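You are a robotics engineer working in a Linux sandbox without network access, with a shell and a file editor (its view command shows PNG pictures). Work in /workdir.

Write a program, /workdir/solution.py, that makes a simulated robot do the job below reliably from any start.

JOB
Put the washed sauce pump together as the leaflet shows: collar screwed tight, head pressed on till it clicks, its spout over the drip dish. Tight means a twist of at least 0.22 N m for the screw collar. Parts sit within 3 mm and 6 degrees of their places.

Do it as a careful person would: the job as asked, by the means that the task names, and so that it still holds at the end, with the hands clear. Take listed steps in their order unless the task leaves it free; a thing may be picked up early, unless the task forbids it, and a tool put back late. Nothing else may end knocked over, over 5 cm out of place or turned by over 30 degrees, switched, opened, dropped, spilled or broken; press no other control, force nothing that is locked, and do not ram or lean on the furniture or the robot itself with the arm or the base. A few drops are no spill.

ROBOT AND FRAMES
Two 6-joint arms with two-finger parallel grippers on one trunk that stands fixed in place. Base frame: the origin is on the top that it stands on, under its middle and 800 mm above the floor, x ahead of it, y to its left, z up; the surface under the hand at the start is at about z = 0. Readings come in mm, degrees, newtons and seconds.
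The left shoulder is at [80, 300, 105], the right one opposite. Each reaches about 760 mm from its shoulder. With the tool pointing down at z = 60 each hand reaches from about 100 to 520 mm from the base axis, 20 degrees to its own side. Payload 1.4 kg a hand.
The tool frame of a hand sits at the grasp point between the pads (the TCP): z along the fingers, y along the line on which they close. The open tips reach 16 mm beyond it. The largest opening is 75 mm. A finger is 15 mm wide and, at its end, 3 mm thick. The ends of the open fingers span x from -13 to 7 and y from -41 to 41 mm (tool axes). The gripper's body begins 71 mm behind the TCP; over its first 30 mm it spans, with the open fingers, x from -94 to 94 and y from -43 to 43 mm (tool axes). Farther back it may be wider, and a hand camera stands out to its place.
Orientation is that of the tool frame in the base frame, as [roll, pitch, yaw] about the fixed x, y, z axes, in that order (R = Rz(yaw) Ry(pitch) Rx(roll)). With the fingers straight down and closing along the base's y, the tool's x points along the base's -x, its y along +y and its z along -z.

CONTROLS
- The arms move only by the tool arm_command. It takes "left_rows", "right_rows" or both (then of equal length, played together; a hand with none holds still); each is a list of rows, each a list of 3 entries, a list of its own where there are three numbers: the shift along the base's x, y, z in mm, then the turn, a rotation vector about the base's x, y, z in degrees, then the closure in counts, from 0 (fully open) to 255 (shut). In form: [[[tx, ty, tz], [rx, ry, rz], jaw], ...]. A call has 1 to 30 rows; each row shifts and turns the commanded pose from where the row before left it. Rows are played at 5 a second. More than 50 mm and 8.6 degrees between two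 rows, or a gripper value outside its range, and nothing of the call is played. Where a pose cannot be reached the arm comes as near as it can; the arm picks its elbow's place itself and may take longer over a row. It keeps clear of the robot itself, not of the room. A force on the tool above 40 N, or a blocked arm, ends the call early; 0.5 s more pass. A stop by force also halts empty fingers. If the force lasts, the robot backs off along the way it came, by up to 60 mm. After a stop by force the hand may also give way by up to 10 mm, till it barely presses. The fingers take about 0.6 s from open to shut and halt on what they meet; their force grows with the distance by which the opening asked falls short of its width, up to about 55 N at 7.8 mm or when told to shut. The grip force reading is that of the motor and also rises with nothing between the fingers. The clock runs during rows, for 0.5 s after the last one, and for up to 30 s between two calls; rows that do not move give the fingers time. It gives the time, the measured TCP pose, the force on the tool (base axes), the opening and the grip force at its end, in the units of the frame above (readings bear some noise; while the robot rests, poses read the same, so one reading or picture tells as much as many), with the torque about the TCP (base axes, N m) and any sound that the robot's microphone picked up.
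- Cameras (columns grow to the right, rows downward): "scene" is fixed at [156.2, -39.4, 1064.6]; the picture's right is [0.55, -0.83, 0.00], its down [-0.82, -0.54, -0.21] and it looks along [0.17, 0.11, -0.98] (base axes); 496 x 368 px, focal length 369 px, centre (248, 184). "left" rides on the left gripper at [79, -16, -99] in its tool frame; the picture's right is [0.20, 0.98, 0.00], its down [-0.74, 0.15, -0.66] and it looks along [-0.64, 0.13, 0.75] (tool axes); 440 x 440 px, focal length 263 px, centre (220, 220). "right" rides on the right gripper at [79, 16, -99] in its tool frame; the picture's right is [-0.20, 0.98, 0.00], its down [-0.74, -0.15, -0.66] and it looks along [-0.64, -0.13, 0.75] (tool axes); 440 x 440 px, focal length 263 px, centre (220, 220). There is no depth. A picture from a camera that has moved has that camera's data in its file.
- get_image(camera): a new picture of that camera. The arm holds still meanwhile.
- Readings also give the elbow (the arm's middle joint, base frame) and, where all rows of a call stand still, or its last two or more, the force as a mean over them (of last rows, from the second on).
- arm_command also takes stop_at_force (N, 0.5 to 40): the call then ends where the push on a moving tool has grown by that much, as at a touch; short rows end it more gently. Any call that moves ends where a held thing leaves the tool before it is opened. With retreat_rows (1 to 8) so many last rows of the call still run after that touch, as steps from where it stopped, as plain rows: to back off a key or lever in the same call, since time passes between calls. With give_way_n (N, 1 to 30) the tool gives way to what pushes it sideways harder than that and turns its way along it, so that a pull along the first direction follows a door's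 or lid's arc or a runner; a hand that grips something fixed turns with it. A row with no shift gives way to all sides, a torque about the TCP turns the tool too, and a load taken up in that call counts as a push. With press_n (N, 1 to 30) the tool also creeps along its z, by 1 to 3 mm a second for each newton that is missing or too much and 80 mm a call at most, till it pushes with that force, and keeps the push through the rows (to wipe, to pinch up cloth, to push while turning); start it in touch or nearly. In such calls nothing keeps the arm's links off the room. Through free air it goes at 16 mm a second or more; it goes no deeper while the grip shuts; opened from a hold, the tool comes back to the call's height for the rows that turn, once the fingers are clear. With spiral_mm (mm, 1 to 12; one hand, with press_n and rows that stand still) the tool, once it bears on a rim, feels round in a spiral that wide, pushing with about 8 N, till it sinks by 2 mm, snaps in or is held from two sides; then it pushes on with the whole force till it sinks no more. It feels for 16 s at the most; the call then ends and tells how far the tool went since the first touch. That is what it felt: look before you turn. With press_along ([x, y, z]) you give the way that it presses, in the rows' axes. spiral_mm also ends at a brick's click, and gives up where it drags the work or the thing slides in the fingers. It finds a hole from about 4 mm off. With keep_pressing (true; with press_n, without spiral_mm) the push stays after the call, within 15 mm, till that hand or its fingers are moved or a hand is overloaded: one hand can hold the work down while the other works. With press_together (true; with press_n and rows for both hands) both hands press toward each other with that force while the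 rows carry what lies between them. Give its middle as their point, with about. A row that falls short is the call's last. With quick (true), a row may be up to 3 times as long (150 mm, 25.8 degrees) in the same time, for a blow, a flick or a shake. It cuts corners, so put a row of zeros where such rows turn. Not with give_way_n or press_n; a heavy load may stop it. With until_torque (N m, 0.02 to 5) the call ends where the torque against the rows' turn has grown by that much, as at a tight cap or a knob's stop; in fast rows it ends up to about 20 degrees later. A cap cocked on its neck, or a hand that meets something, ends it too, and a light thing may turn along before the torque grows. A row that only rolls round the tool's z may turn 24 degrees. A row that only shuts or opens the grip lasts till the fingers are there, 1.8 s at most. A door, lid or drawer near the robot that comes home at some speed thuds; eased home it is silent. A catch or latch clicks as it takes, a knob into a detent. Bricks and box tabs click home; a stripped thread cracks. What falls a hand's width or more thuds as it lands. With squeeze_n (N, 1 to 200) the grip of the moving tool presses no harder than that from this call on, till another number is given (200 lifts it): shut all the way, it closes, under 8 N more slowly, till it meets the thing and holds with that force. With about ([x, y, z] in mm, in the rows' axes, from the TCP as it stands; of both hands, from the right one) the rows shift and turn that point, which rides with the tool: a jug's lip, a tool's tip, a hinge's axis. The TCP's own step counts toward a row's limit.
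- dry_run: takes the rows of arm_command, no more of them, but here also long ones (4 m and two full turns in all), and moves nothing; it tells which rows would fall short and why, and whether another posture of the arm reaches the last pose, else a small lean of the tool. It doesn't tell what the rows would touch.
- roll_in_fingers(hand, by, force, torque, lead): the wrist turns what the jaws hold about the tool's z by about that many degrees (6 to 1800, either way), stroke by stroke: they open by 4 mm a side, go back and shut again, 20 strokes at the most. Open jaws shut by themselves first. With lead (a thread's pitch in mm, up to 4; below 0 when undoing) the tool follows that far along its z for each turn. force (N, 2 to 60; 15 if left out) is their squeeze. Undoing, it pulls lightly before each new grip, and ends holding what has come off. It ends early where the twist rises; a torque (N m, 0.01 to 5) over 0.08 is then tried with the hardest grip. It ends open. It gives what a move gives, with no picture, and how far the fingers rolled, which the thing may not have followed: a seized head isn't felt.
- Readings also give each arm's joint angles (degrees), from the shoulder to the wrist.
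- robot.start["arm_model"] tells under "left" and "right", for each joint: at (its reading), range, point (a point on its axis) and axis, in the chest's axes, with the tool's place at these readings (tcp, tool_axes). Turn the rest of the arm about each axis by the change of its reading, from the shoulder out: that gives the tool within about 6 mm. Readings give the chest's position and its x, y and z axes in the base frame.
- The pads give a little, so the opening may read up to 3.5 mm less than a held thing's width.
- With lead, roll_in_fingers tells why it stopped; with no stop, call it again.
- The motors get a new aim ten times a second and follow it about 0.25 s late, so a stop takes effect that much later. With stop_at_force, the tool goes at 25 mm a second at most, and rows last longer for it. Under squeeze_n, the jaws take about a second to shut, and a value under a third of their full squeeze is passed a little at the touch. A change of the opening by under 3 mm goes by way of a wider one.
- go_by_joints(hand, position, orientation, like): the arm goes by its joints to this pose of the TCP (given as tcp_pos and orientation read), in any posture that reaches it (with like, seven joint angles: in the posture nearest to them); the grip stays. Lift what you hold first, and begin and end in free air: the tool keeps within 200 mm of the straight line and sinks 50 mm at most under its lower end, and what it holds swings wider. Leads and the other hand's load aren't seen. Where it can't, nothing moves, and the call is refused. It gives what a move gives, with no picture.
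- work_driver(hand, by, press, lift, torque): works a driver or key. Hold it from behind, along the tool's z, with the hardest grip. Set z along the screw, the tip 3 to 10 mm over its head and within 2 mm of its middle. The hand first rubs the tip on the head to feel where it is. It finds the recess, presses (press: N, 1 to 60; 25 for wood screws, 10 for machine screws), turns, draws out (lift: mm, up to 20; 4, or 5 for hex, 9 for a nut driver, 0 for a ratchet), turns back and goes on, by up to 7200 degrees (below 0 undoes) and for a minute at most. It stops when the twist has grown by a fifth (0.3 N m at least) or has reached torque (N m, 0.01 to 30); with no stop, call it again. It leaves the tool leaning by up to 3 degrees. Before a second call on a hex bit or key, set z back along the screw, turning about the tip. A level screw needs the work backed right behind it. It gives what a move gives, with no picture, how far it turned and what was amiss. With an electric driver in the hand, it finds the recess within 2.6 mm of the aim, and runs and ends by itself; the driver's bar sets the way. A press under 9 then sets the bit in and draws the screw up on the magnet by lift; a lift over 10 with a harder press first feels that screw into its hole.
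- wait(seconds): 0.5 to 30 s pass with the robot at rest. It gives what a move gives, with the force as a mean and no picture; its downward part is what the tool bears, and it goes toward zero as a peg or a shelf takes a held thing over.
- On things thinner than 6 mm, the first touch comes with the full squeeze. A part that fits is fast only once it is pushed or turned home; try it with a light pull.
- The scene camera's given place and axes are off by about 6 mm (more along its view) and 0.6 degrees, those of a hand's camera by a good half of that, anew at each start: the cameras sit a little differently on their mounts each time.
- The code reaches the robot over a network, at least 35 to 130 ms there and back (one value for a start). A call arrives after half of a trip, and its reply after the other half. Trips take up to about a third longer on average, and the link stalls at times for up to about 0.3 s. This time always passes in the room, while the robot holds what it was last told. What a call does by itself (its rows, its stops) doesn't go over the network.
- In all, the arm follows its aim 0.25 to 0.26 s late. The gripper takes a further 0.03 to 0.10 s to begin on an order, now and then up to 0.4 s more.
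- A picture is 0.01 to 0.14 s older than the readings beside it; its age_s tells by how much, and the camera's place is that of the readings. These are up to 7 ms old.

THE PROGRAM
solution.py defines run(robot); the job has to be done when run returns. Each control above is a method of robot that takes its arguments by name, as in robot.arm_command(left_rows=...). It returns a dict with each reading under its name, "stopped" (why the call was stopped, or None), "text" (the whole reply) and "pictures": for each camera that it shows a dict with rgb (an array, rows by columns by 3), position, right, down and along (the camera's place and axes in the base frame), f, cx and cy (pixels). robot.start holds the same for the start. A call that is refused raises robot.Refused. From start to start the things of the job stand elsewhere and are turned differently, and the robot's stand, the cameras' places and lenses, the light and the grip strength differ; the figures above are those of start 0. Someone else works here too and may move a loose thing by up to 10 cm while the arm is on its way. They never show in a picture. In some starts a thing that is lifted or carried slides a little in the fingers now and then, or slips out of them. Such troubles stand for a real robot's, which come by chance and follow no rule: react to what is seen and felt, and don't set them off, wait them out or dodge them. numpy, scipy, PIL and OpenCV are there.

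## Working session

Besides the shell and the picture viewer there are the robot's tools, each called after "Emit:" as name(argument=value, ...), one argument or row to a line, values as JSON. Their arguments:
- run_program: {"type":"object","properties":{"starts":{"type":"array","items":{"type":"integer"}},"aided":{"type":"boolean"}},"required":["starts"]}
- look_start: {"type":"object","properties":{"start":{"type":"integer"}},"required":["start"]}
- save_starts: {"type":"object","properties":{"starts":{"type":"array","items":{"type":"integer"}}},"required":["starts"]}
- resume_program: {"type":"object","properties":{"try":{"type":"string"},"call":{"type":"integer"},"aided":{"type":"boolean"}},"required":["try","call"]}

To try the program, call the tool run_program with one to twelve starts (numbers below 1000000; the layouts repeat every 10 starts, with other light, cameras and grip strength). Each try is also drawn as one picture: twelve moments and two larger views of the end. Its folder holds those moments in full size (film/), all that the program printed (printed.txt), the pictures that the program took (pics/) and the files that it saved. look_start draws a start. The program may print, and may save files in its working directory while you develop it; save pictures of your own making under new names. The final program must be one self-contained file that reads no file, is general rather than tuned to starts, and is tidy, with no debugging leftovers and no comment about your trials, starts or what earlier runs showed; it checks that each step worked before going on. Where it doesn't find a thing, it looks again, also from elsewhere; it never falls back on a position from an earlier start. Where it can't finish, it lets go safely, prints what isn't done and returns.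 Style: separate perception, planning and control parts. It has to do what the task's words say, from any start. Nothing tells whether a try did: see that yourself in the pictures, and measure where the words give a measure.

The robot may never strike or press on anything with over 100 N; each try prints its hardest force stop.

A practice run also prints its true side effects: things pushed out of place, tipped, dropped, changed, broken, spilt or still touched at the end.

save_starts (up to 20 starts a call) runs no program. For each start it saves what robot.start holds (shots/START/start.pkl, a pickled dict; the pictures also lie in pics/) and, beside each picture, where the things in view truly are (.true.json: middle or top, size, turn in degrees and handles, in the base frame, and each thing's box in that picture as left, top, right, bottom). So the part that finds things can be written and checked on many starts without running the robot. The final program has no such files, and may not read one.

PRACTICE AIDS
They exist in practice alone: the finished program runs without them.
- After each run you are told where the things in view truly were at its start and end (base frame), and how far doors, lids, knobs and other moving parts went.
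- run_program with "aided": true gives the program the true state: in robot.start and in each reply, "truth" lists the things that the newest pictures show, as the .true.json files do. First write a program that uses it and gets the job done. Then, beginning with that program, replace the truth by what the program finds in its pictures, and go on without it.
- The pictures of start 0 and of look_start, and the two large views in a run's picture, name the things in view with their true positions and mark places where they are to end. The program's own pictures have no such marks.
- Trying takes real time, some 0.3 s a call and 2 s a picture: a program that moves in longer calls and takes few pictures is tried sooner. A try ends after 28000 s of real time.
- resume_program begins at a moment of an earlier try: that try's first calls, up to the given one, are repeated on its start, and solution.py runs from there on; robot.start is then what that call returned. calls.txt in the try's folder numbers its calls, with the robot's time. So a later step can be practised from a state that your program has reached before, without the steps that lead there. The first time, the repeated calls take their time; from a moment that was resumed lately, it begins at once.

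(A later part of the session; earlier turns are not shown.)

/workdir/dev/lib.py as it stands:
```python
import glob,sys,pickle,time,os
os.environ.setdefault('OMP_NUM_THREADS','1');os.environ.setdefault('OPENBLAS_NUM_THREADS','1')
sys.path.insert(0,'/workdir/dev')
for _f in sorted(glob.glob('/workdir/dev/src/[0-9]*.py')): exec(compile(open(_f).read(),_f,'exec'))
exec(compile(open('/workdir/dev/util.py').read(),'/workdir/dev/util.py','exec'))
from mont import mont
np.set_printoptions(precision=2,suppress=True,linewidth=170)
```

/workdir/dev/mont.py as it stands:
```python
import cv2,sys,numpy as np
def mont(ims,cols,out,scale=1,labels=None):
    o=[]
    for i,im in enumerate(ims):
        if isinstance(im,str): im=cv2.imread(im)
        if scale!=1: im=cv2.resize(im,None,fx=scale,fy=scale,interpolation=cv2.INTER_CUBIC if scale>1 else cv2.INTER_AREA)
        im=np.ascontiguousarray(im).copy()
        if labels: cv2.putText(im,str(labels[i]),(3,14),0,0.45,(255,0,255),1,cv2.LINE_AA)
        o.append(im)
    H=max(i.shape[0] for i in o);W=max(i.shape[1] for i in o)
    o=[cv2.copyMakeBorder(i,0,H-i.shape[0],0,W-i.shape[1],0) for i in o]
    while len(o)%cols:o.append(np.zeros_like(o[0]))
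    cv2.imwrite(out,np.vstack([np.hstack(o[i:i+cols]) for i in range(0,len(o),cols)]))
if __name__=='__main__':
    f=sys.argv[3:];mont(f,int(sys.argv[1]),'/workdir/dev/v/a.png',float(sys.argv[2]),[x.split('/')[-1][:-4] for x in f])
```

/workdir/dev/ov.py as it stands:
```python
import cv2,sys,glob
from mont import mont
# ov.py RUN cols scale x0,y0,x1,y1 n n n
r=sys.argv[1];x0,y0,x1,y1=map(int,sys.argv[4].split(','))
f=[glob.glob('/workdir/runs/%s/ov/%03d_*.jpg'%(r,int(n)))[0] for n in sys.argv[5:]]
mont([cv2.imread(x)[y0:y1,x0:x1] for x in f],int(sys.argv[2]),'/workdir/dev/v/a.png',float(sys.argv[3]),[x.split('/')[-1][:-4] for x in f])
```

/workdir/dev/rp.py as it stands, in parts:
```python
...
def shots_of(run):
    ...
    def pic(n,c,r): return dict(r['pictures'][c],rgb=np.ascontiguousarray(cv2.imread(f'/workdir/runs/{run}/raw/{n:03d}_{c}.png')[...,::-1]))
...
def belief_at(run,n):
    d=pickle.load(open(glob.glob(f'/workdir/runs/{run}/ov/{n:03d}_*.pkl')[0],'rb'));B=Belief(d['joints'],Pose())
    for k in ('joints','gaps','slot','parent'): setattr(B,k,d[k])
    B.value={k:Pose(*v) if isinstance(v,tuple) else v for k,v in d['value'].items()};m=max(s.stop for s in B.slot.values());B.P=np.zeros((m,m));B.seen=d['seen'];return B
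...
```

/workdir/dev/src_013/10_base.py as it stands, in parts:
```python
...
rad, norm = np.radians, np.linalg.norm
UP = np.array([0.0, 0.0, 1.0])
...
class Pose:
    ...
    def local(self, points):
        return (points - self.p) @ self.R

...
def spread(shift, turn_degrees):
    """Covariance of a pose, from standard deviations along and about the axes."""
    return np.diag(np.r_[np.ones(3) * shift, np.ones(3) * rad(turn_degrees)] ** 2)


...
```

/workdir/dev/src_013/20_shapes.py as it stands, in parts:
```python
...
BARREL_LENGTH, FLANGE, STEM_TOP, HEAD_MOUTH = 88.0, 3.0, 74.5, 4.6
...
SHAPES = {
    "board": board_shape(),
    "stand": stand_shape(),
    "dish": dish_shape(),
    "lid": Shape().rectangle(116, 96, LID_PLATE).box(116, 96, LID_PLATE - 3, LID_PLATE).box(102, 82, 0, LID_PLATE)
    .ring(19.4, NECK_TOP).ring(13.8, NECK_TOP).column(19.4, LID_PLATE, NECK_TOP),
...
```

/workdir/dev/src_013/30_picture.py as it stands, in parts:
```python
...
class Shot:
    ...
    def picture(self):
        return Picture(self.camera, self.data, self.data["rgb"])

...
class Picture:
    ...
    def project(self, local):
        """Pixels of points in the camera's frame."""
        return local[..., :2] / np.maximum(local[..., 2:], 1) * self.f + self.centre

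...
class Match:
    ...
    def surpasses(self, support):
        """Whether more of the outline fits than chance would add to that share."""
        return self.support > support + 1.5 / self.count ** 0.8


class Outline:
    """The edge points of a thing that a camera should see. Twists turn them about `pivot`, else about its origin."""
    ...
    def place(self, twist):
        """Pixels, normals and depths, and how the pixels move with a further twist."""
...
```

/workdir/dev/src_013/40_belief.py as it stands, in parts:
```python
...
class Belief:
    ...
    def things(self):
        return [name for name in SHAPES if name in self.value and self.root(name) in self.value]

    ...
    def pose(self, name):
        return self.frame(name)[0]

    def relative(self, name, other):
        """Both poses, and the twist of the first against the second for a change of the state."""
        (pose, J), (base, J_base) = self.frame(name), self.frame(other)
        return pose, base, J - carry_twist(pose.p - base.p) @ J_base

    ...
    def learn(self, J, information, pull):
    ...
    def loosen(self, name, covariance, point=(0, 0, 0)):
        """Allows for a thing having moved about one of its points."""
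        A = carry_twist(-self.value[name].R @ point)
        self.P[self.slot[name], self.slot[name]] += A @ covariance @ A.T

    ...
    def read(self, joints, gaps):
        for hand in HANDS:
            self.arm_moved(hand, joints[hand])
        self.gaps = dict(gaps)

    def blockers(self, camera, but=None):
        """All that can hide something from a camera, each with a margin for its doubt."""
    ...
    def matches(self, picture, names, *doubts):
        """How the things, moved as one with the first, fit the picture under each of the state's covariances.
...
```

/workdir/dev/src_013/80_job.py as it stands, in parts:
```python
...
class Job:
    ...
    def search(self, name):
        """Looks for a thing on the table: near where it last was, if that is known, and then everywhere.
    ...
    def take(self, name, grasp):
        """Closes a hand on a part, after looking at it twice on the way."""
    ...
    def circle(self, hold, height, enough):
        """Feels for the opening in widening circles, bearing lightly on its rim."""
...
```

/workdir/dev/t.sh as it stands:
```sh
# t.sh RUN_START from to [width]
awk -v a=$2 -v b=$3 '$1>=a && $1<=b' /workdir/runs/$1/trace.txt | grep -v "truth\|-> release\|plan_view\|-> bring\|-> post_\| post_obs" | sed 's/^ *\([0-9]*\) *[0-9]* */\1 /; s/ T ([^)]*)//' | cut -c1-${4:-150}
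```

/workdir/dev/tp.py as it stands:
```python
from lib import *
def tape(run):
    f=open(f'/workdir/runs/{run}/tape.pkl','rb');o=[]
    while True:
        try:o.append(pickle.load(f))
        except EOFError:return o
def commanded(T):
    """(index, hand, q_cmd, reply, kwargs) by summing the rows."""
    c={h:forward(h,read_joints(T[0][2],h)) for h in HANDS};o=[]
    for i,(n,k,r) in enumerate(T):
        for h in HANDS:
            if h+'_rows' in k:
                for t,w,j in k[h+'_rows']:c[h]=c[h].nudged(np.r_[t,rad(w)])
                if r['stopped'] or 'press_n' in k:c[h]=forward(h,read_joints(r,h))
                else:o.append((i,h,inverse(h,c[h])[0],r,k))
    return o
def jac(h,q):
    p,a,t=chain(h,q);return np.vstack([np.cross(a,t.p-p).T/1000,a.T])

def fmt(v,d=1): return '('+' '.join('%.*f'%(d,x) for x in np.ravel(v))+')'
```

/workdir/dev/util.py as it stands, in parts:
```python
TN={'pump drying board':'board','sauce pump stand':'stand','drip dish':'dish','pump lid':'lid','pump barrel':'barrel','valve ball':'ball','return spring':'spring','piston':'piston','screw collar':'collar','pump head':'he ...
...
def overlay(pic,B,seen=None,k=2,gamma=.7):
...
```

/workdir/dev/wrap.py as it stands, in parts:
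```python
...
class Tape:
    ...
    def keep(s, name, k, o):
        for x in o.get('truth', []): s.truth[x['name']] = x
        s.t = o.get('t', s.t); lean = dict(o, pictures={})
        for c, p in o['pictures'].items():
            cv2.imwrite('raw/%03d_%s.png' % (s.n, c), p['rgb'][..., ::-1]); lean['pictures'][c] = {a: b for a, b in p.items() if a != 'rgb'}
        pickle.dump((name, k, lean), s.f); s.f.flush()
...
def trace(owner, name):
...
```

View /workdir/runs/013_start40/film.png

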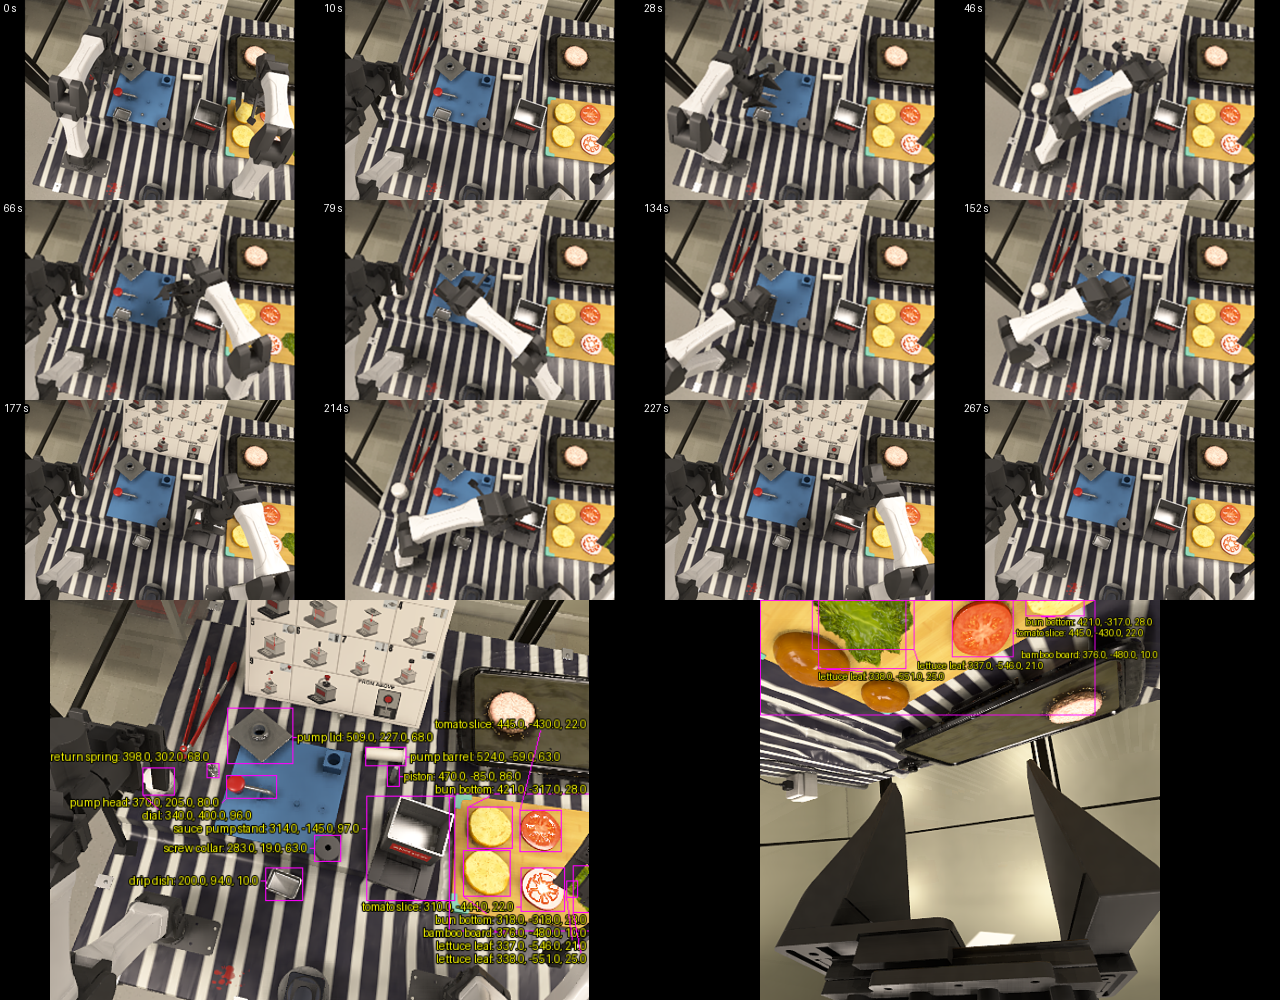

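```bash
cd /workdir/dev; cat > hist.py <<'E'
"""hist.py RUN part from to: changes in the true pose."""
from tp import *
T=tape(sys.argv[1]);last=None
for n,(name,k,r) in enumerate(T):
    for x in r.get('truth',[]):
        if TN.get(x['name'])==sys.argv[2] and int(sys.argv[3])<=n<=int(sys.argv[4]):
            v=np.r_[x['centre'],x['yaw'],x['tilt']]
            if last is None or np.abs(v-last).max()>2: print(n,fmt(v,0),end='; ');last=v;keep=x
print();print({k:v for k,v in keep.items() if k!='box'})
E
python hist.py 013_start43 head 320 460 | cut -c1-1200; python hist.py 013_start46 head 320 460| cut -c1-900; grep -h "Stopped stopped in row" -B1 ../runs/01[23]_*/trace.txt | grep " \. " | cut -c1-130; sh t.sh 013_start43 321 440 150 | grep "locate\|take\|!!\|shows\|gap [0-4]" | uniq | head -50
```

```text
320 (329 222 80 -6 1); 354 (338 222 80 10 1); 355 (336 223 120 10 1); 357 (353 230 68 -9 4); 426 (352 231 111 -9 4); 428 (354 104 94 -29 2); 429 (354 101 78 -29 2); 432 (354 102 81 -29 2); 433 (355 101 70 -29 2); 447 (353 100 113 -29 4); 449 (355 -120 249 -25 3); 453 (355 -125 239 -25 3); 459 (358 -121 229 -24 0); 
{'name': 'pump head', 'centre': [358.0, -121.0, 229.0], 'size': [39.0, 106.0, 33.0], 'yaw': -24.0, 'tilt': 0, 'foot_top_z': [212.0, 246.0]}
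320 (270 155 80 0 1); 332 (218 150 66 -163 169); 
{'name': 'pump head', 'centre': [218.0, 150.0, 66.0], 'size': [39.0, 106.0, 33.0], 'yaw': -163.0, 'tilt': 169, 'foot_top_z': [40.0, 93.0]}
106  277    . r 21 at (422.8 16.0 191.2) lag (85.2 202.5 -4.7) (-0.4 3.0 69.4) F (-1.9 -1.9 -1.7) T (-0.04 -0.02 -0.03) gap 0.0 39
263  618   . r 11 at (238.7 56.1 115.3) lag (0.3 1.1 -0.2) (0.1 0.2 -0.2) F (0.1 0.0 0.2) T (0.02 0.03 0.03) gap 0.1 38.0  stopped
 77  188   . r 11 at (357.6 135.4 126.6) lag (0.1 0.5 -1.4) (-0.3 0.0 -0.1) F (-0.8 0.2 -0.5) T (-0.02 0.04 0.03) gap 0.1 44.7  st
 51  141    . l 20 at (260.0 37.0 172.5) lag (14.2 172.5 63.8) (-4.2 6.9 -3.7) F (2.0 -2.5 1.1) T (-0.02 -0.01 0.05) gap 0.0 42.7 
 96  229    . l 18 at (369.1 94.2 196.0) lag (170.5 173.0 -4.9) (-5.8 -2.6 18.9) F (1.4 -1.0 0.9) T (0.03 0.04 -0.01) gap 0.0 43.8
357  780    . l 20 at (395.2 161.8 220.4) lag (27.6 252.2 -46.1) (-0.8 -2.0 9.9) F (3.7 -0.2 3.6) T (0.02 0.09 -0.03) gap 0.0 44.9
332  716   . r 11 at (273.7 181.5 138.7) lag (-1.8 -0.4 2.2) (0.3 -0.0 0.2) F (-0.4 -0.1 -0.3) T (-0.01 0.01 -0.07) gap 0.1 41.0  
321 take head right m14.1 w39 b4 lean-50
328 !! Lost the head is not where it was
347 locate (344.8 154.0 48.3)(0.0 0.0)-96 head .
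347 -> locate [1.12,(333.6 254.2 64.2)(0.5 -0.8)-6] 6.7s
347 take head left m13.0 w39 b4 lean-50
354 . l 5 at (332.1 255.3 92.3) lag (0.8 -0.3 1.2) (-0.4 -0.2 -0.2) F (0.2 0.2 1.3) gap 37.6 57.8   
355 . l 11 at (329.8 256.5 132.7) lag (-1.6 1.0 -3.3) (-0.1 0.5 0.0) F (-1.1 0.4 -0.5) gap 37.6 57.6   
357 . l 20 at (395.2 161.8 220.4) lag (27.6 252.2 -46.1) (-0.8 -2.0 9.9) F (3.7 -0.2 3.6) gap 0.0 44.9  stopped in row 8 (left hand): the held thing l
357 !! Stopped stopped in row 8 (left hand): the held thing left the tool; the commanded pose is now the measured one
358 . l 1 at (395.7 162.7 220.3) lag (0.5 0.9 -0.1) (-0.0 -0.0 0.1) F (0.5 0.3 0.8) gap 39.1 0.1   
375 locate (344.8 154.0 48.3)(0.0 0.0)-96 head .
375 -> locate [1.12,(359.2 261.2 51.2)(-1.8 1.3)-9] 6.2s
375 take head right m8.4 w39 b4 lean-50
379 shows head False
379 !! Lost the head is not where it was
398 locate (344.8 154.0 48.3)(0.0 0.0)-96 head .
398 -> locate [0.98,(357.8 260.5 51.9)(-3.4 4.1)-2] 6.4s
398 take head left m10.1 w39 b4 lean-50
401 shows head True
403 shows head False
403 !! Lost the head is not where it was
418 locate (344.8 154.0 48.3)(0.0 0.0)-96 head .
418 -> locate [0.91,(358.5 260.0 51.7)(-5.0 2.8)-16] 6.1s
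418 take head left m14.9 w39 b4 lean-17
425 . l 5 at (357.6 258.9 82.1) lag (0.8 -1.1 1.3) (-0.1 -0.5 -0.4) F (0.1 -0.4 1.8) gap 37.2 57.6   
426 . l 11 at (356.5 258.9 125.6) lag (-0.3 -1.2 -0.2) (-0.0 -0.2 -0.3) F (1.3 0.1 0.9) gap 37.2 57.0   
428 . l 11 at (366.9 128.6 109.3) lag (-0.2 1.1 -0.1) (0.0 0.1 -0.2) F (-0.5 0.8 -1.2) gap 37.2 57.6   
429 . l 12 at (367.4 126.7 93.5) lag (0.2 -0.8 -0.9) (-0.2 0.2 -0.3) F (-0.4 -0.4 -0.8) gap 37.2 57.9   
431 . l 11 at (367.3 127.9 95.0) lag (0.2 0.5 0.5) (0.1 -0.1 -0.1) F (-0.1 -0.3 -0.7) gap 37.2 58.1   
432 . l 11 at (367.4 127.3 96.0) lag (0.3 -0.1 1.5) (0.0 -0.0 0.2) F (-1.0 1.0 -1.1) gap 37.2 58.4   
433 . l 10 at (368.6 126.5 85.6) lag (1.5 -0.9 3.1) (-0.1 -0.3 0.1) F (1.7 -1.4 1.0) gap 37.2 57.8   
434 . l 6 at (368.0 126.4 85.4) lag (2.4 -1.9 4.1) (-0.5 -0.8 0.1) F (1.2 -0.9 1.6) gap 37.2 57.7   
437 take head right m10.8 w39 b4 lean-36
```

```bash
cd /workdir/dev; sh t.sh 013_start43 321 329 170; sh t.sh 013_start43 376 379 150;sh t.sh 013_start43 399 403 150; python ov.py 013_start43 3 0.62 100,100,800,700 324 326 379 401 403 421
```

```text
321 . r 14 at (358.1 -123.0 199.4) lag (0.4 -0.4 -0.6) (-0.3 0.1 0.3) F (-1.8 -0.2 -1.9) gap 74.5 0.1   
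321 fit head
321 plan_transfer head .
321 -> plan_transfer [right m14.1 w39 b4 lean-50,None] 0.4s
321 take head right m14.1 w39 b4 lean-50
322 . r 21 at (298.3 220.0 126.9) lag (0.2 -0.5 1.0) (-0.2 -0.2 0.5) F (-0.4 -1.8 -0.6) gap 61.1 0.2   
323 look r boar:0.93/44 head:0.60/107
324 . r 14 at (315.0 238.6 108.2) lag (-1.7 0.4 2.9) (-0.1 -0.0 0.3) F (-0.2 -2.2 -0.6) gap 61.1 0.0   
325 look r head:0.64/107
326 . r 10 at (330.2 250.9 93.1) lag (0.8 1.0 1.3) (0.5 -0.1 0.0) F (0.7 0.8 0.4) gap 61.1 0.1   
327 . r 6 at (329.8 248.8 84.8) lag (1.1 -0.1 -6.0) (-0.2 0.1 -0.0) F (-0.1 -2.7 -0.5) gap 61.1 0.2   
328 . r 10 at (331.6 248.5 83.8) lag (1.8 -0.2 -0.9) (0.2 -0.1 -0.3) F (0.6 1.8 0.9) gap 61.1 0.0   
328 !! Lost the head is not where it was
328 !! Lost the head is not where it was
328 recover .
329 . r 6 at (331.3 248.2 82.3) lag (1.5 -0.5 -2.4) (0.1 -0.0 -0.0) F (0.2 0.7 -0.3) gap 73.4 0.0   
376 . r 16 at (340.6 220.1 121.6) lag (4.3 -2.5 6.2) (0.8 -0.2 -0.0) F (3.1 6.2 1.2) gap 61.1 0.1   
377 UPSET head (1.5 0.0 -0.1) (0.0 0.0 -1.5)
377 look r head:0.63/91~(1.9 0.7 -0.1 1.3)
378 . r 14 at (353.2 243.0 91.9) lag (2.6 -1.4 -1.6) (0.1 0.4 -0.0) F (-3.2 -5.1 -1.8) gap 61.1 0.0   
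379 look r head:NO
379 shows head False
379 !! Lost the head is not where it was
379 !! Lost the head is not where it was
379 recover .
399 . r 22 at (250.6 -399.8 292.2) lag (2.4 0.5 3.1) (0.0 -0.1 0.5) F (1.5 -0.5 1.5) gap 73.5 0.1   
400 . l 11 at (322.6 288.9 119.0) lag (0.3 0.5 2.2) (0.3 0.1 -0.0) F (0.3 -0.7 0.2) gap 61.0 0.1   
401 look l boar:0.72/158 stan:0.80/55 head:NO
401 shows head True
402 . l 14 at (342.0 274.6 95.1) lag (-0.3 0.3 0.5) (0.4 0.1 0.2) F (0.3 0.9 0.0) gap 61.0 0.1   
403 look l boar:0.57/138 stan:NO head:NO
403 shows head False
403 !! Lost the head is not where it was
403 !! Lost the head is not where it was
403 recover .Traceback (most recent call last):
  File "/workdir/dev/ov.py", line 5, in <module>
    f=[glob.glob('/workdir/runs/%s/ov/%03d_*.jpg'%(r,int(n)))[0] for n in sys.argv[5:]]
       ~~~~~~~~~~~~~~~~~~~~~~~~~~~~~~~~~~~~~~~~~~~~~~~~~~~~~~^^^
IndexError: list index out of range
```

View /workdir/dev/v/a.png

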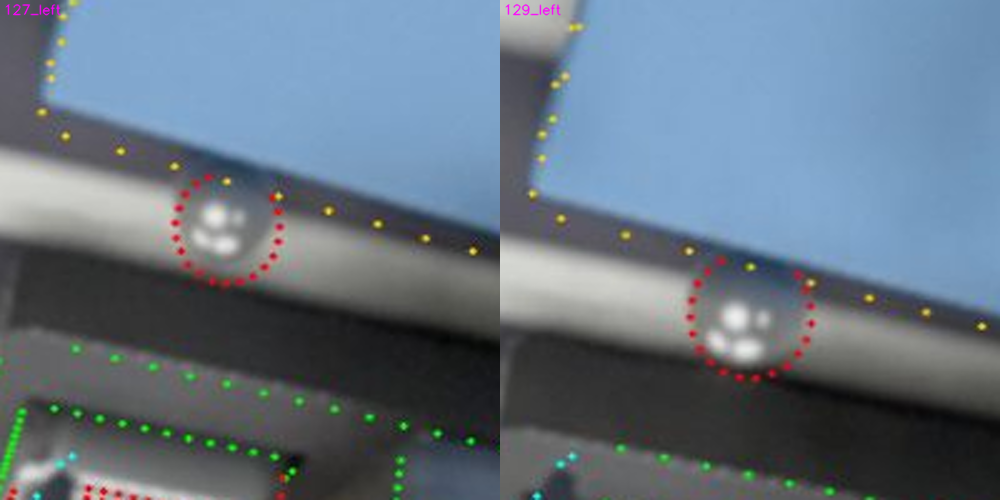

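```bash
cd /workdir/dev; python ov.py 013_start43 3 0.62 100,100,800,700 323 325 377 379 401 403
```

```text
(no output)
```

View /workdir/dev/v/a.png

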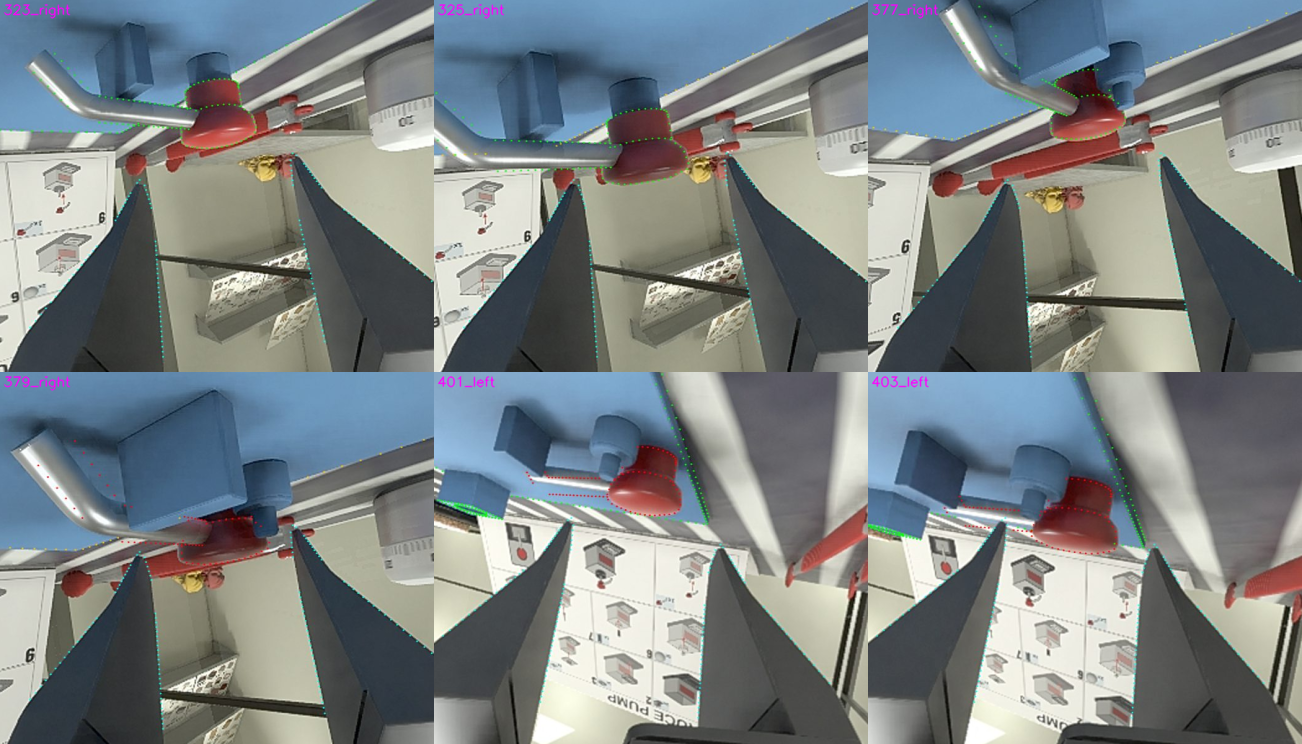

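```bash
cd /workdir/dev; sh t.sh 013_start43 447 492 175 | grep -v "^[0-9]* *\(sink\|align\|enter\) head" | head -64
```

```text
447 . r 11 at (366.0 123.1 124.2) lag (-0.3 -2.4 1.7) (-0.2 0.1 0.1) F (-2.6 -3.2 -3.0) gap 37.7 57.5   
447 -> lift None head 
448 look r boar:0.94/82 head:0.68/93~(-0.5 0.2 0.3 1.4)
448 insert head
448 bring head stand (0.0 32.0 152.0)(0.0 0.0)0 13 0 1
449 . r 17 at (365.5 -97.4 262.4) lag (0.7 2.5 -0.6) (0.3 0.0 0.2) F (0.0 0.3 0.9) gap 37.7 57.5   
450 . l 15 at (286.7 -12.3 336.3) lag (1.3 -0.5 0.4) (-0.2 -0.0 -0.2) F (2.2 -2.4 2.9) gap 74.7 0.1   
451 look r boar:0.79/131 lid:0.85/46 head:0.79/94 pist:NO coll:0.80/82
452 look l lid:0.85/54 head:0.82/51 pist:NO coll:0.88/85
453 . r 11 at (365.4 -100.5 251.5) lag (0.5 -0.7 0.0) (-0.1 -0.0 -0.1) F (-0.6 -1.0 -1.2) gap 37.7 57.5   
454 look r boar:0.82/120 lid:0.88/52 head:0.87/94 pist:NO coll:0.81/90
455 UPSET head (2.3 0.0 0.0) (0.4 1.8 0.6)
455 look l lid:0.81/54 head:0.91/53~(1.9 0.1 -0.1 2.4) pist:NO coll:0.83/86
456 . r 11 at (365.3 -98.8 252.7) lag (-0.1 0.4 0.4) (-0.1 0.3 0.2) F (-1.0 0.0 -1.2) gap 37.7 57.5   
457 . r 11 at (365.5 -101.0 253.3) lag (0.2 -1.8 1.1) (0.0 -0.0 -0.0) F (1.1 1.0 1.5) gap 37.7 57.2   
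458 . r 11 at (365.9 -98.7 251.4) lag (0.5 0.6 -0.8) (-0.0 0.1 -0.1) F (1.3 0.2 0.6) gap 37.7 57.3   
458 -> align None head@(0.2 0.7 19.2)(-0.0 0.1)-0 
459 . r 11 at (366.8 -97.9 243.0) lag (1.5 1.1 5.8) (0.9 -1.1 0.2) F (-1.2 0.1 0.2) gap 37.7 57.6   
460 . r 6 at (365.7 -98.1 242.8) lag (1.9 2.0 7.7) (1.2 -1.5 0.1) F (-0.5 -0.8 0.3) gap 37.7 57.1   
461 . r 6 at (366.2 -97.7 242.9) lag (2.7 3.4 9.8) (1.4 -1.9 0.2) F (2.5 1.7 4.9) gap 37.7 56.8   
461 -> sink False head@(0.8 2.7 10.8)(2.1 -1.1)0 
462 . r 9 at (365.6 -99.6 252.8) lag (0.2 -0.4 0.5) (0.0 -0.1 0.1) F (0.3 -0.2 -0.5) gap 37.7 56.9   
463 UPSET head (-1.6 -0.1 -0.2) (-0.6 -1.6 -1.1)
463 look r boar:0.81/113 lid:0.89/47 head:0.82/94~(-2.3 -0.0 0.5 2.6) pist:NO coll:0.74/90
464 look l stan:NO lid:0.83/53 head:0.78/50~(1.0 -0.1 -1.0 0.9) pist:NO coll:0.83/86
465 . r 11 at (365.2 -98.3 251.3) lag (-0.4 0.8 0.0) (0.1 -0.1 -0.1) F (1.5 -0.3 1.3) gap 37.7 57.7   
466 look r boar:0.83/118 lid:0.90/48 head:0.79/95 pist:NO coll:0.87/91
467 look l stan:NO lid:0.76/54 head:0.79/48 pist:NO coll:0.87/86
468 . r 11 at (365.7 -98.6 250.8) lag (0.1 0.1 -0.3) (-0.1 0.2 0.0) F (0.8 0.1 0.1) gap 37.7 57.3   
469 . r 11 at (366.5 -99.1 251.7) lag (0.8 -0.4 0.6) (-0.2 0.1 0.0) F (-0.1 0.2 -0.7) gap 37.7 57.2   
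469 -> align None head@(0.9 -0.1 20.6)(-0.3 -0.0)0 
470 . r 11 at (367.1 -96.6 243.4) lag (1.6 2.0 7.5) (0.8 -1.3 0.3) F (3.3 1.0 4.5) gap 37.7 57.1   
471 . r 7 at (366.2 -98.1 242.8) lag (2.2 2.6 9.4) (1.2 -1.8 0.0) F (0.7 0.5 3.6) gap 37.7 57.5   
472 . r 6 at (366.5 -98.8 242.8) lag (3.2 2.4 11.8) (1.6 -2.2 0.2) F (0.7 1.1 3.3) gap 37.7 57.4   
472 -> sink False head@(1.5 1.5 12.0)(2.4 -1.3)0 
472 circle head@(1.5 1.5 12.0)(2.4 -1.3)0 3 9
473 . r 12 at (367.2 -98.1 242.9) lag (1.7 0.5 9.0) (1.2 -1.8 0.3) F (0.1 -1.1 2.2) gap 37.7 57.1   
474 . r 12 at (368.8 -97.4 243.1) lag (3.3 1.2 9.2) (1.3 -1.7 0.2) F (-2.1 -1.8 0.2) gap 37.7 57.4   
475 . r 12 at (369.0 -97.1 243.1) lag (3.5 1.5 9.2) (1.3 -1.7 0.3) F (0.2 0.1 0.8) gap 37.7 57.4   
475 -> circle False head@(2.9 3.8 12.2)(1.9 -0.9)0 
476 . r 9 at (365.7 -98.9 251.3) lag (0.1 -0.1 0.2) (0.0 -0.2 -0.0) F (0.6 -0.3 -1.4) gap 37.7 57.5   
477 look r boar:0.83/118 lid:0.90/48 head:0.73/95 pist:NO coll:0.77/91
478 look l lid:0.79/53 head:0.81/48 coll:0.87/86
479 . r 11 at (365.8 -99.1 249.9) lag (0.1 -0.5 -1.2) (-0.2 0.1 0.2) F (-1.6 -0.3 -2.7) gap 37.7 57.3   
480 look r boar:0.78/120 lid:0.88/49 head:0.73/94 pist:NO coll:0.78/91
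481 look l lid:0.81/53 head:0.83/47 pist:NO coll:0.86/86
482 . r 11 at (366.3 -98.6 253.2) lag (0.4 -0.2 2.0) (0.3 -0.3 -0.2) F (1.2 1.2 1.1) gap 37.7 57.3   
483 . r 11 at (365.3 -98.2 252.5) lag (-0.5 0.2 1.4) (0.2 -0.2 -0.0) F (0.3 0.0 -0.3) gap 37.7 56.4   
483 -> align None head@(-0.5 0.1 21.4)(0.2 -0.1)-0 
484 . r 11 at (366.3 -97.1 242.9) lag (0.6 1.2 6.9) (0.8 -1.2 0.2) F (-1.0 -0.5 1.1) gap 37.7 57.3   
485 . r 6 at (368.4 -97.1 243.1) lag (3.2 2.5 9.5) (1.2 -1.5 0.0) F (-2.6 -0.7 -0.3) gap 37.7 57.2   
486 . r 7 at (365.6 -97.2 242.6) lag (2.9 3.6 11.4) (1.6 -2.2 0.3) F (-2.6 -1.3 -0.7) gap 37.7 56.9   
486 -> sink False head@(-0.1 2.1 11.7)(2.4 -1.3)0 
486 circle head@(-0.1 2.1 11.7)(2.4 -1.3)0 3 9
487 . r 12 at (367.7 -96.4 243.0) lag (1.9 1.9 9.1) (1.1 -1.7 0.1) F (-0.1 0.1 1.6) gap 37.7 57.7   
488 . r 12 at (368.2 -96.3 243.0) lag (2.4 2.0 9.1) (1.2 -1.7 0.1) F (0.2 0.0 0.8) gap 37.7 57.5   
489 . r 12 at (368.6 -95.4 243.0) lag (2.8 2.9 9.0) (1.4 -1.8 0.2) F (0.8 -0.3 2.5) gap 37.7 56.7   
489 -> circle False head@(1.7 4.9 12.0)(2.0 -1.1)0 
490 . r 9 at (364.9 -97.8 251.6) lag (-0.9 0.7 0.5) (-0.0 0.0 0.2) F (-1.6 -1.0 -1.6) gap 37.7 57.7   
491 look r boar:0.85/120 lid:0.83/48 head:0.79/94 pist:NO coll:0.80/91
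492 look l lid:0.81/54 head:0.83/48 pist:NO coll:0.88/86
492 !! Trouble the head does not go in
492 !! Trouble the head does not go in
492 !! Trouble the head does not go in
```

```bash
cd /workdir/dev; cat > zo.py <<'E'
"""zo.py RUN thing x,y,z half scale cols n...: raw crops around a point of a thing with thin overlay."""
from rp import *
from mont import mont
run,name=sys.argv[1:3];pt=np.array(eval(sys.argv[3]),float);half=float(sys.argv[4]);size=int(sys.argv[5]);cols=int(sys.argv[6]);O=[];Lb=[];cache={}
for a in sys.argv[7:]:
    r,n=(a.split(':') if ':' in a else (run,a));n=int(n)
    if r not in cache: cache[r]={s.n:s for s in shots_of(r)}
    s=cache[r][n];B=belief_at(r,n);pic=s.picture();cam=B.pose(s.camera+' camera');loc=cam.local(B.pose(name)(pt));c=pic.project(loc);h=half*pic.f/loc[2];k=size/(2*h)
    M=np.array([[k,0,size/2-k*c[0]],[0,k,size/2-k*c[1]]]);im=cv2.warpAffine(s.data['rgb'][...,::-1],M,(size,size),flags=cv2.INTER_CUBIC)
    for t in B.things():
        ol=Outline(pic,cam,SHAPES[t],B.pose(t),B.blockers(s.camera,t))
        if len(ol):
            for p in ol.place(np.zeros(6))[0]: cv2.circle(im,tuple(int(round(v)) for v in M@np.r_[p,1]),1,(0,255,0) if B.seen.get(t) else (0,255,255),-1)
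    O.append(im);Lb.append(r[-2:]+' %d %s'%(n,s.camera[0]))
mont(O,cols,'/workdir/dev/v/a.png',1,Lb)
E
python zo.py 013_start43 piston 0,0,65 42 380 4 451 452 454 455 463 464 477 478
```

```text
(no output)
```

View /workdir/dev/v/a.png

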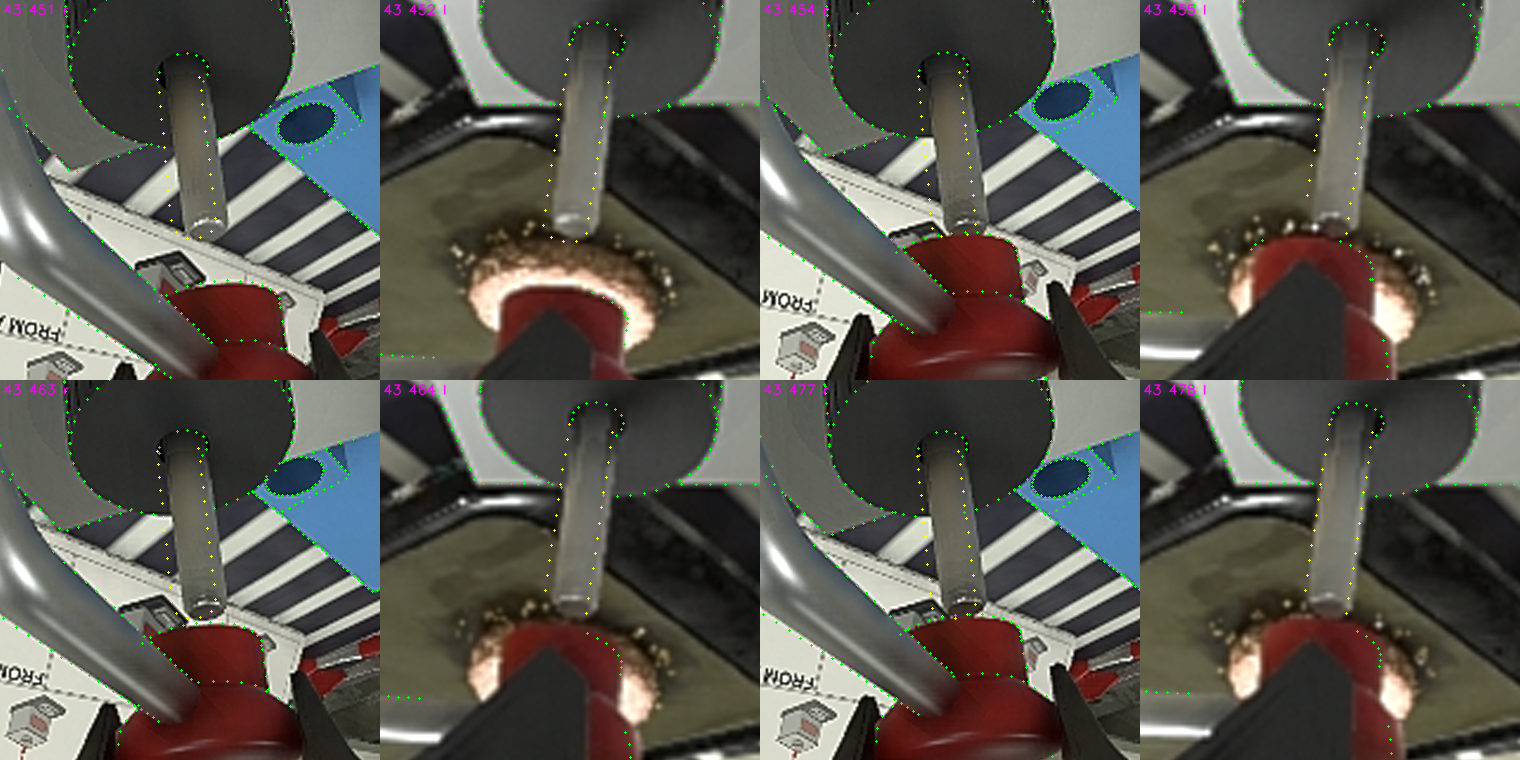

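```bash
cd /workdir/dev; cat > ts.py <<'E'
from rp import *
want=sys.argv[1]
for run in sys.argv[2:]:
    S={s.n:s for s in shots_of(run)};L=[l.split() for l in open(f'/workdir/runs/{run}/trace.txt')];o=[]
    for i,w in enumerate(L):
        if w[2]=='align' and w[3].startswith(want+'@'):
            vs=[v for v in L[i:i+8] if v[2]=='look'][:2];B0=None;t=[]
            for v in vs:
                n=int(v[0]);B=belief_at(run,n)
                if B0 is None: B.loosen('piston',spread((.5,.5,1),(2.5,2.5,0)),(0,0,20));top=B.pose('piston')(STEM_TOP*UP)
                else: B.P=B0.P;B.value['piston']=B0.value['piston']
                B0=B;pic=S[n].picture()
                for m in B.matches(pic,['piston'],B.P):
                    t.append('%s%.2f/%d/%.1f'%('+' if m.surpasses(.5) else '-',m.support,m.count,m.pinned))
                    if m.surpasses(.5): B.learn(B.relative('piston',pic.camera+' camera')[2],m.information,m.pull)
            if B0: o.append(' '.join(t)+fmt(B.pose('piston')(STEM_TOP*UP)-top)+next((x[4][0] for x in L[i:] if x[2:4]==['->','sink']),''))
    print(run[-2:],' | '.join(o[:3]))
E
python ts.py head $(ls ../runs | grep "01[23]_" | grep -v "40\|34\|46"); echo; python ts.py collar $(ls ../runs | grep "013_" | grep -v "40")
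```

```text
30 +0.62/29/0.3 -0.58/26/0.0(-1.1 -0.3 0.0)T
31 +0.70/30/2.9 +0.73/30/2.4(-0.1 0.4 -0.1)T
32 -0.59/17/0.9 +0.60/30/2.7(0.9 -0.3 0.1)F | +0.67/18/0.9 -0.52/29/1.9(-0.8 -0.9 -0.1)F
35 -0.60/25/0.1 +0.66/29/1.8(0.2 -0.6 0.3)F | -0.57/23/0.0 +0.62/29/1.1(0.2 -0.2 -0.0)T
36 +0.80/25/0.2 +0.77/26/0.8(0.1 0.6 -0.2)T
38 -0.56/16/-0.0 +0.67/30/0.5(-0.9 -0.3 0.1)F | -0.50/16/0.0 +0.63/30/0.5(-0.8 -0.3 0.1)F | +0.73/15/0.1 +0.70/27/0.0(-1.0 -0.9 -0.1)T
39 +0.82/22/0.0 -0.43/28/0.9(-0.3 0.0 0.0)T
41 +0.77/30/2.9 -0.33/24/0.0(-0.1 -0.4 -0.3)F | +0.80/30/3.0 -0.42/26/0.0(-0.1 -0.0 -0.1)T
42 -0.33/15/-0.0 -0.35/31/0.3(0.0 -0.1 -0.0)T
43 (0.0 0.0 0.0)T | +0.69/26/0.3 +0.75/24/0.0(-1.1 3.7 -0.3)F | +0.74/27/1.7 +0.79/24/0.4(-0.7 3.6 -0.5)F
44 +0.69/26/0.0 +0.74/23/0.0(-0.4 1.4 -0.0)F | +0.86/29/2.9 +0.81/26/0.3(-0.4 1.4 0.1)T
45 +0.73/26/0.2 +0.78/27/1.0(-1.3 -0.8 0.1)T
47 +0.79/28/2.4 -0.39/31/2.0(0.1 2.1 -1.4)F | +0.89/28/2.8 -0.48/31/1.2(-0.3 0.8 0.0)T
48 -0.47/15/0.0 +0.77/26/0.8(0.1 0.2 -0.1)F | +0.87/15/0.0 +0.73/26/0.7(0.0 0.4 -0.1)F | +0.80/15/0.0 +0.76/25/0.1(-0.5 0.5 -0.1)T
49 +0.79/28/1.4 +0.79/24/0.1(2.4 -1.2 0.0)F | +0.81/26/0.1 +0.75/24/0.1(2.1 -0.8 -0.1)T

41 -0.56/16/0.0 +0.68/19/0.0(0.9 -0.4 -0.0)T
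42 -0.58/12/0.0 -0.67/12/0.0(0.0 0.0 0.0)T
43 -0.53/15/0.0 +0.83/12/0.0(-0.6 -0.6 0.0)T
44 -0.64/14/0.0 +0.77/13/0.0(1.5 0.5 -0.1)T
45 -0.54/13/0.0 +0.86/14/0.0(0.4 0.3 0.0)T
46 -0.50/12/0.0 -0.62/16/0.0(0.1 0.0 -0.0)T
47 +0.92/13/0.0 -0.53/17/0.0(-0.5 0.3 0.0)T
48 -0.50/16/0.0 -0.43/14/0.0(-0.0 -0.1 -0.0)F | -0.50/18/0.0 -0.60/15/0.0(0.0 -0.1 -0.0)T
49 +0.93/15/0.0(0.4 0.0 0.0)T
```

```bash
cd /workdir/dev; cat > al.py <<'E'
import sys
want=sys.argv[1];o=[]
for run in sys.argv[2:]:
    L=[l.split() for l in open(f'/workdir/runs/{run}/trace.txt')]
    for i,w in enumerate(L):
        if w[2]=='align' and w[3].startswith(want+'@') and 'in' in [v[2][:2] for v in L[max(0,i-14):i]]+['in']:
            o+=[run+':'+v[0] for v in L[i:i+8] if v[2]=='look'][:2];break
print(' '.join(o))
E
python zo.py x piston 0,0,62 32 300 6 $(python al.py head 013_start41 013_start42 013_start47 013_start48 012_start38 012_start32) $(python al.py collar 013_start42 013_start46 013_start48)
```

```text
(no output)
```

View /workdir/dev/v/a.png

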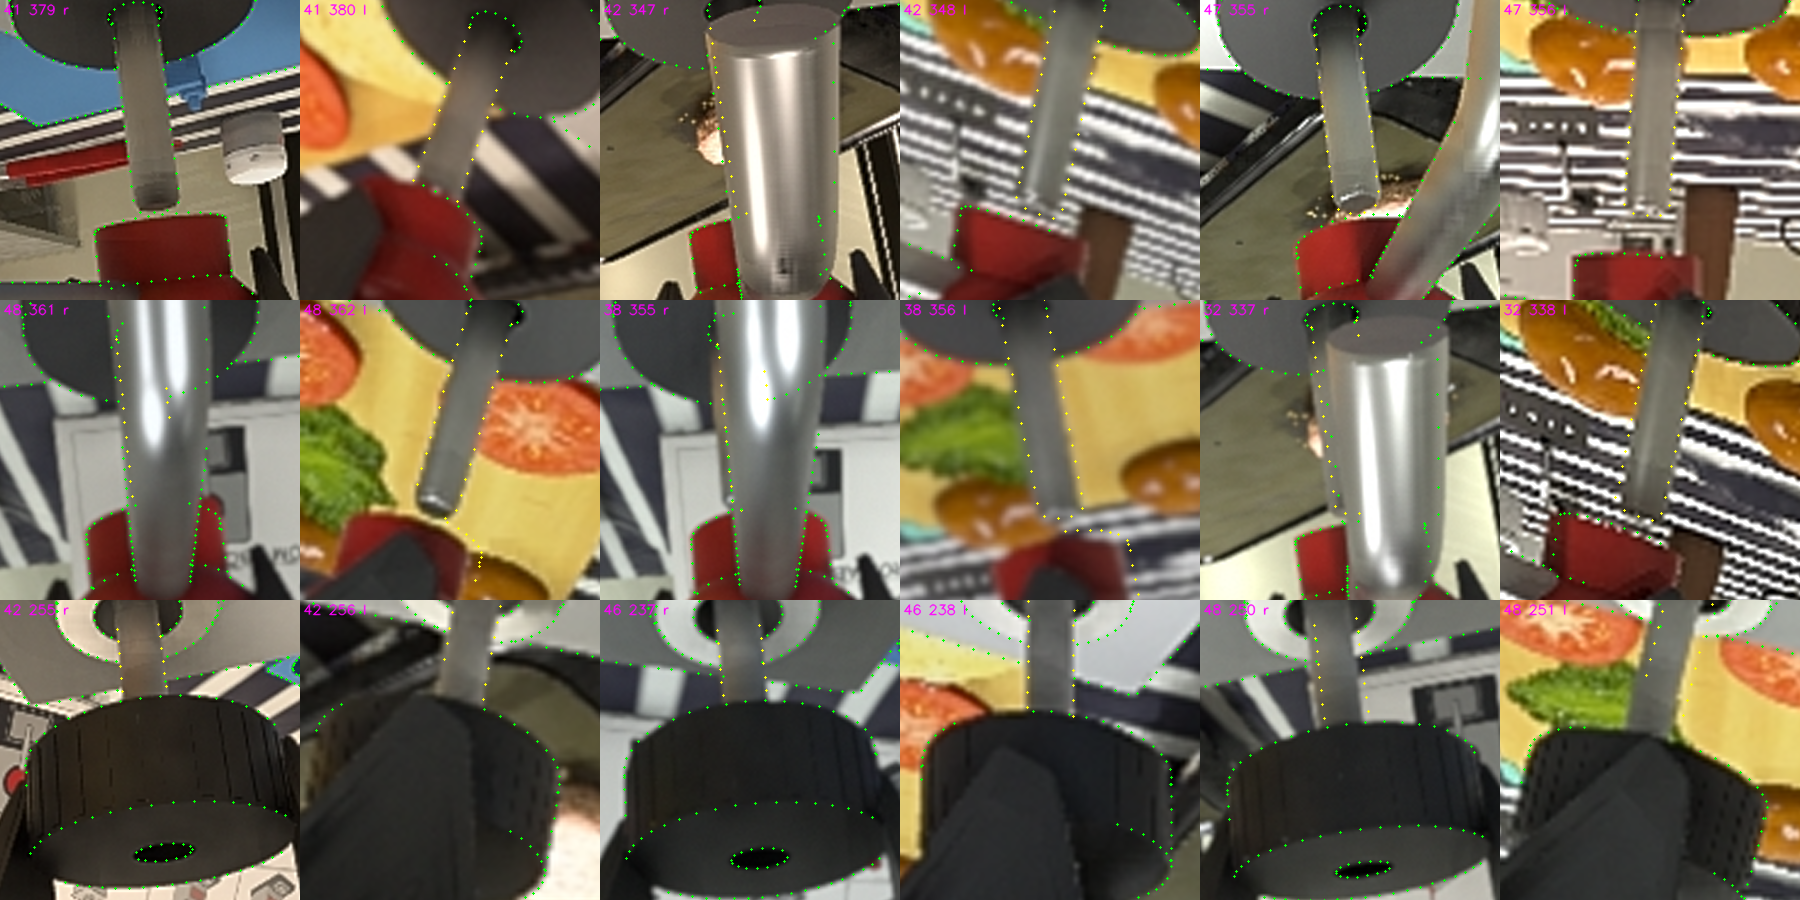

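```bash
cd /workdir/dev; cat > tk.py <<'E'
"""Error of the hand over the approach of each take."""
import sys,re,numpy as np,collections
E=[];R=collections.defaultdict(list)
for run in sys.argv[1:]:
    L=open(f'/workdir/runs/{run}/trace.txt').read().split('\n')
    for i,l in enumerate(L):
        w=l.split()
        if len(w)>3 and w[2]=='locate': R[w[-2]].append(float(re.search(r'\[([\d.]+)',L[i+1]).group(1)))
        if len(w)>3 and w[2]=='take':
            at=[];looks=0;acc=0
            for m in L[i+1:i+40]:
                v=m.split()
                if v[2]=='look': looks+=1
                if v[2] in('lift','!!','release'): break
                if v[2]=='.' and looks==2 and v[4]!='5':
                    e=np.array([float(x) for x in re.search(r'lag \((.*?)\)',m).group(1).split()])-acc;acc=acc+e;at.append(e)
            if at and np.linalg.norm(at[0])<8: E.append(at[:3])
n=np.linalg.norm
print('first',np.percentile([n(a[0]) for a in E],[50,90,99]).round(1),'mean',np.mean([a[0] for a in E],0).round(2),'sd',np.std([a[0] for a in E],0).round(2),len(E))
for k in (1,2):
    A=[a for a in E if len(a)>k];print(k,len(A),'before',np.percentile([n(a[k-1]) for a in A],[50,90]).round(1),'after',np.percentile([n(a[k]) for a in A],[50,90,100]).round(1),'slope',sum(a[k]@a[k-1] for a in A)/sum(a[k-1]@a[k-1] for a in A))
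for k,v in R.items(): print(k,np.sort(v)[:9])
E
python tk.py $(ls ../runs | grep "01[23]_"); sh t.sh 013_start46 332 390 130 | grep "locate"
```

```text
first [1.9 3.4 5.3] mean [-0.03 -0.12  1.31] sd [0.89 0.78 1.48] 160
1 122 before [2.2 3.8] after [1.4 3.3 7.4] slope -0.374828128069142
2 64 before [1.9 3.6] after [1.6 3.3 5.6] slope -0.3351914797190119
stand [0.65 0.74 0.74 0.77 0.8  0.81 0.84 0.88 0.93]
lid [1.05 1.06 1.08 1.09 1.09 1.11 1.11 1.11 1.12]
head [0.8  0.82 0.91 0.98 1.04 1.07 1.07 1.09 1.09]
dish [0.61 0.68 1.07 1.12 1.14 1.15 1.16 1.17 1.19]
collar [0.88 0.91 0.95 1.   1.   1.02 1.02 1.05 1.06]
barrel [0.9  0.95 0.96 0.97 0.97 0.98 0.98 1.   1.02]
spring [0.8  0.85 0.87 0.88 0.92 0.97 1.03 1.04 1.05]
piston [0.74 0.8  0.82 0.84 0.85 0.86 0.86 0.87 0.88]
ball [0.61 0.65 0.67 0.7  0.74 0.79 0.81 0.82 0.82]
350 locate (293.0 87.9 47.5)(-0.0 -0.0)-90 head .
350 -> locate [0.80,(203.3 180.5 53.3)(-1.1 6.6)14] 6.3s
376 locate (292.9 87.9 47.5)(-0.0 -0.0)-90 head .
376 -> locate [0.82,(205.3 177.6 51.2)(-2.7 1.8)20] 5.0s
```

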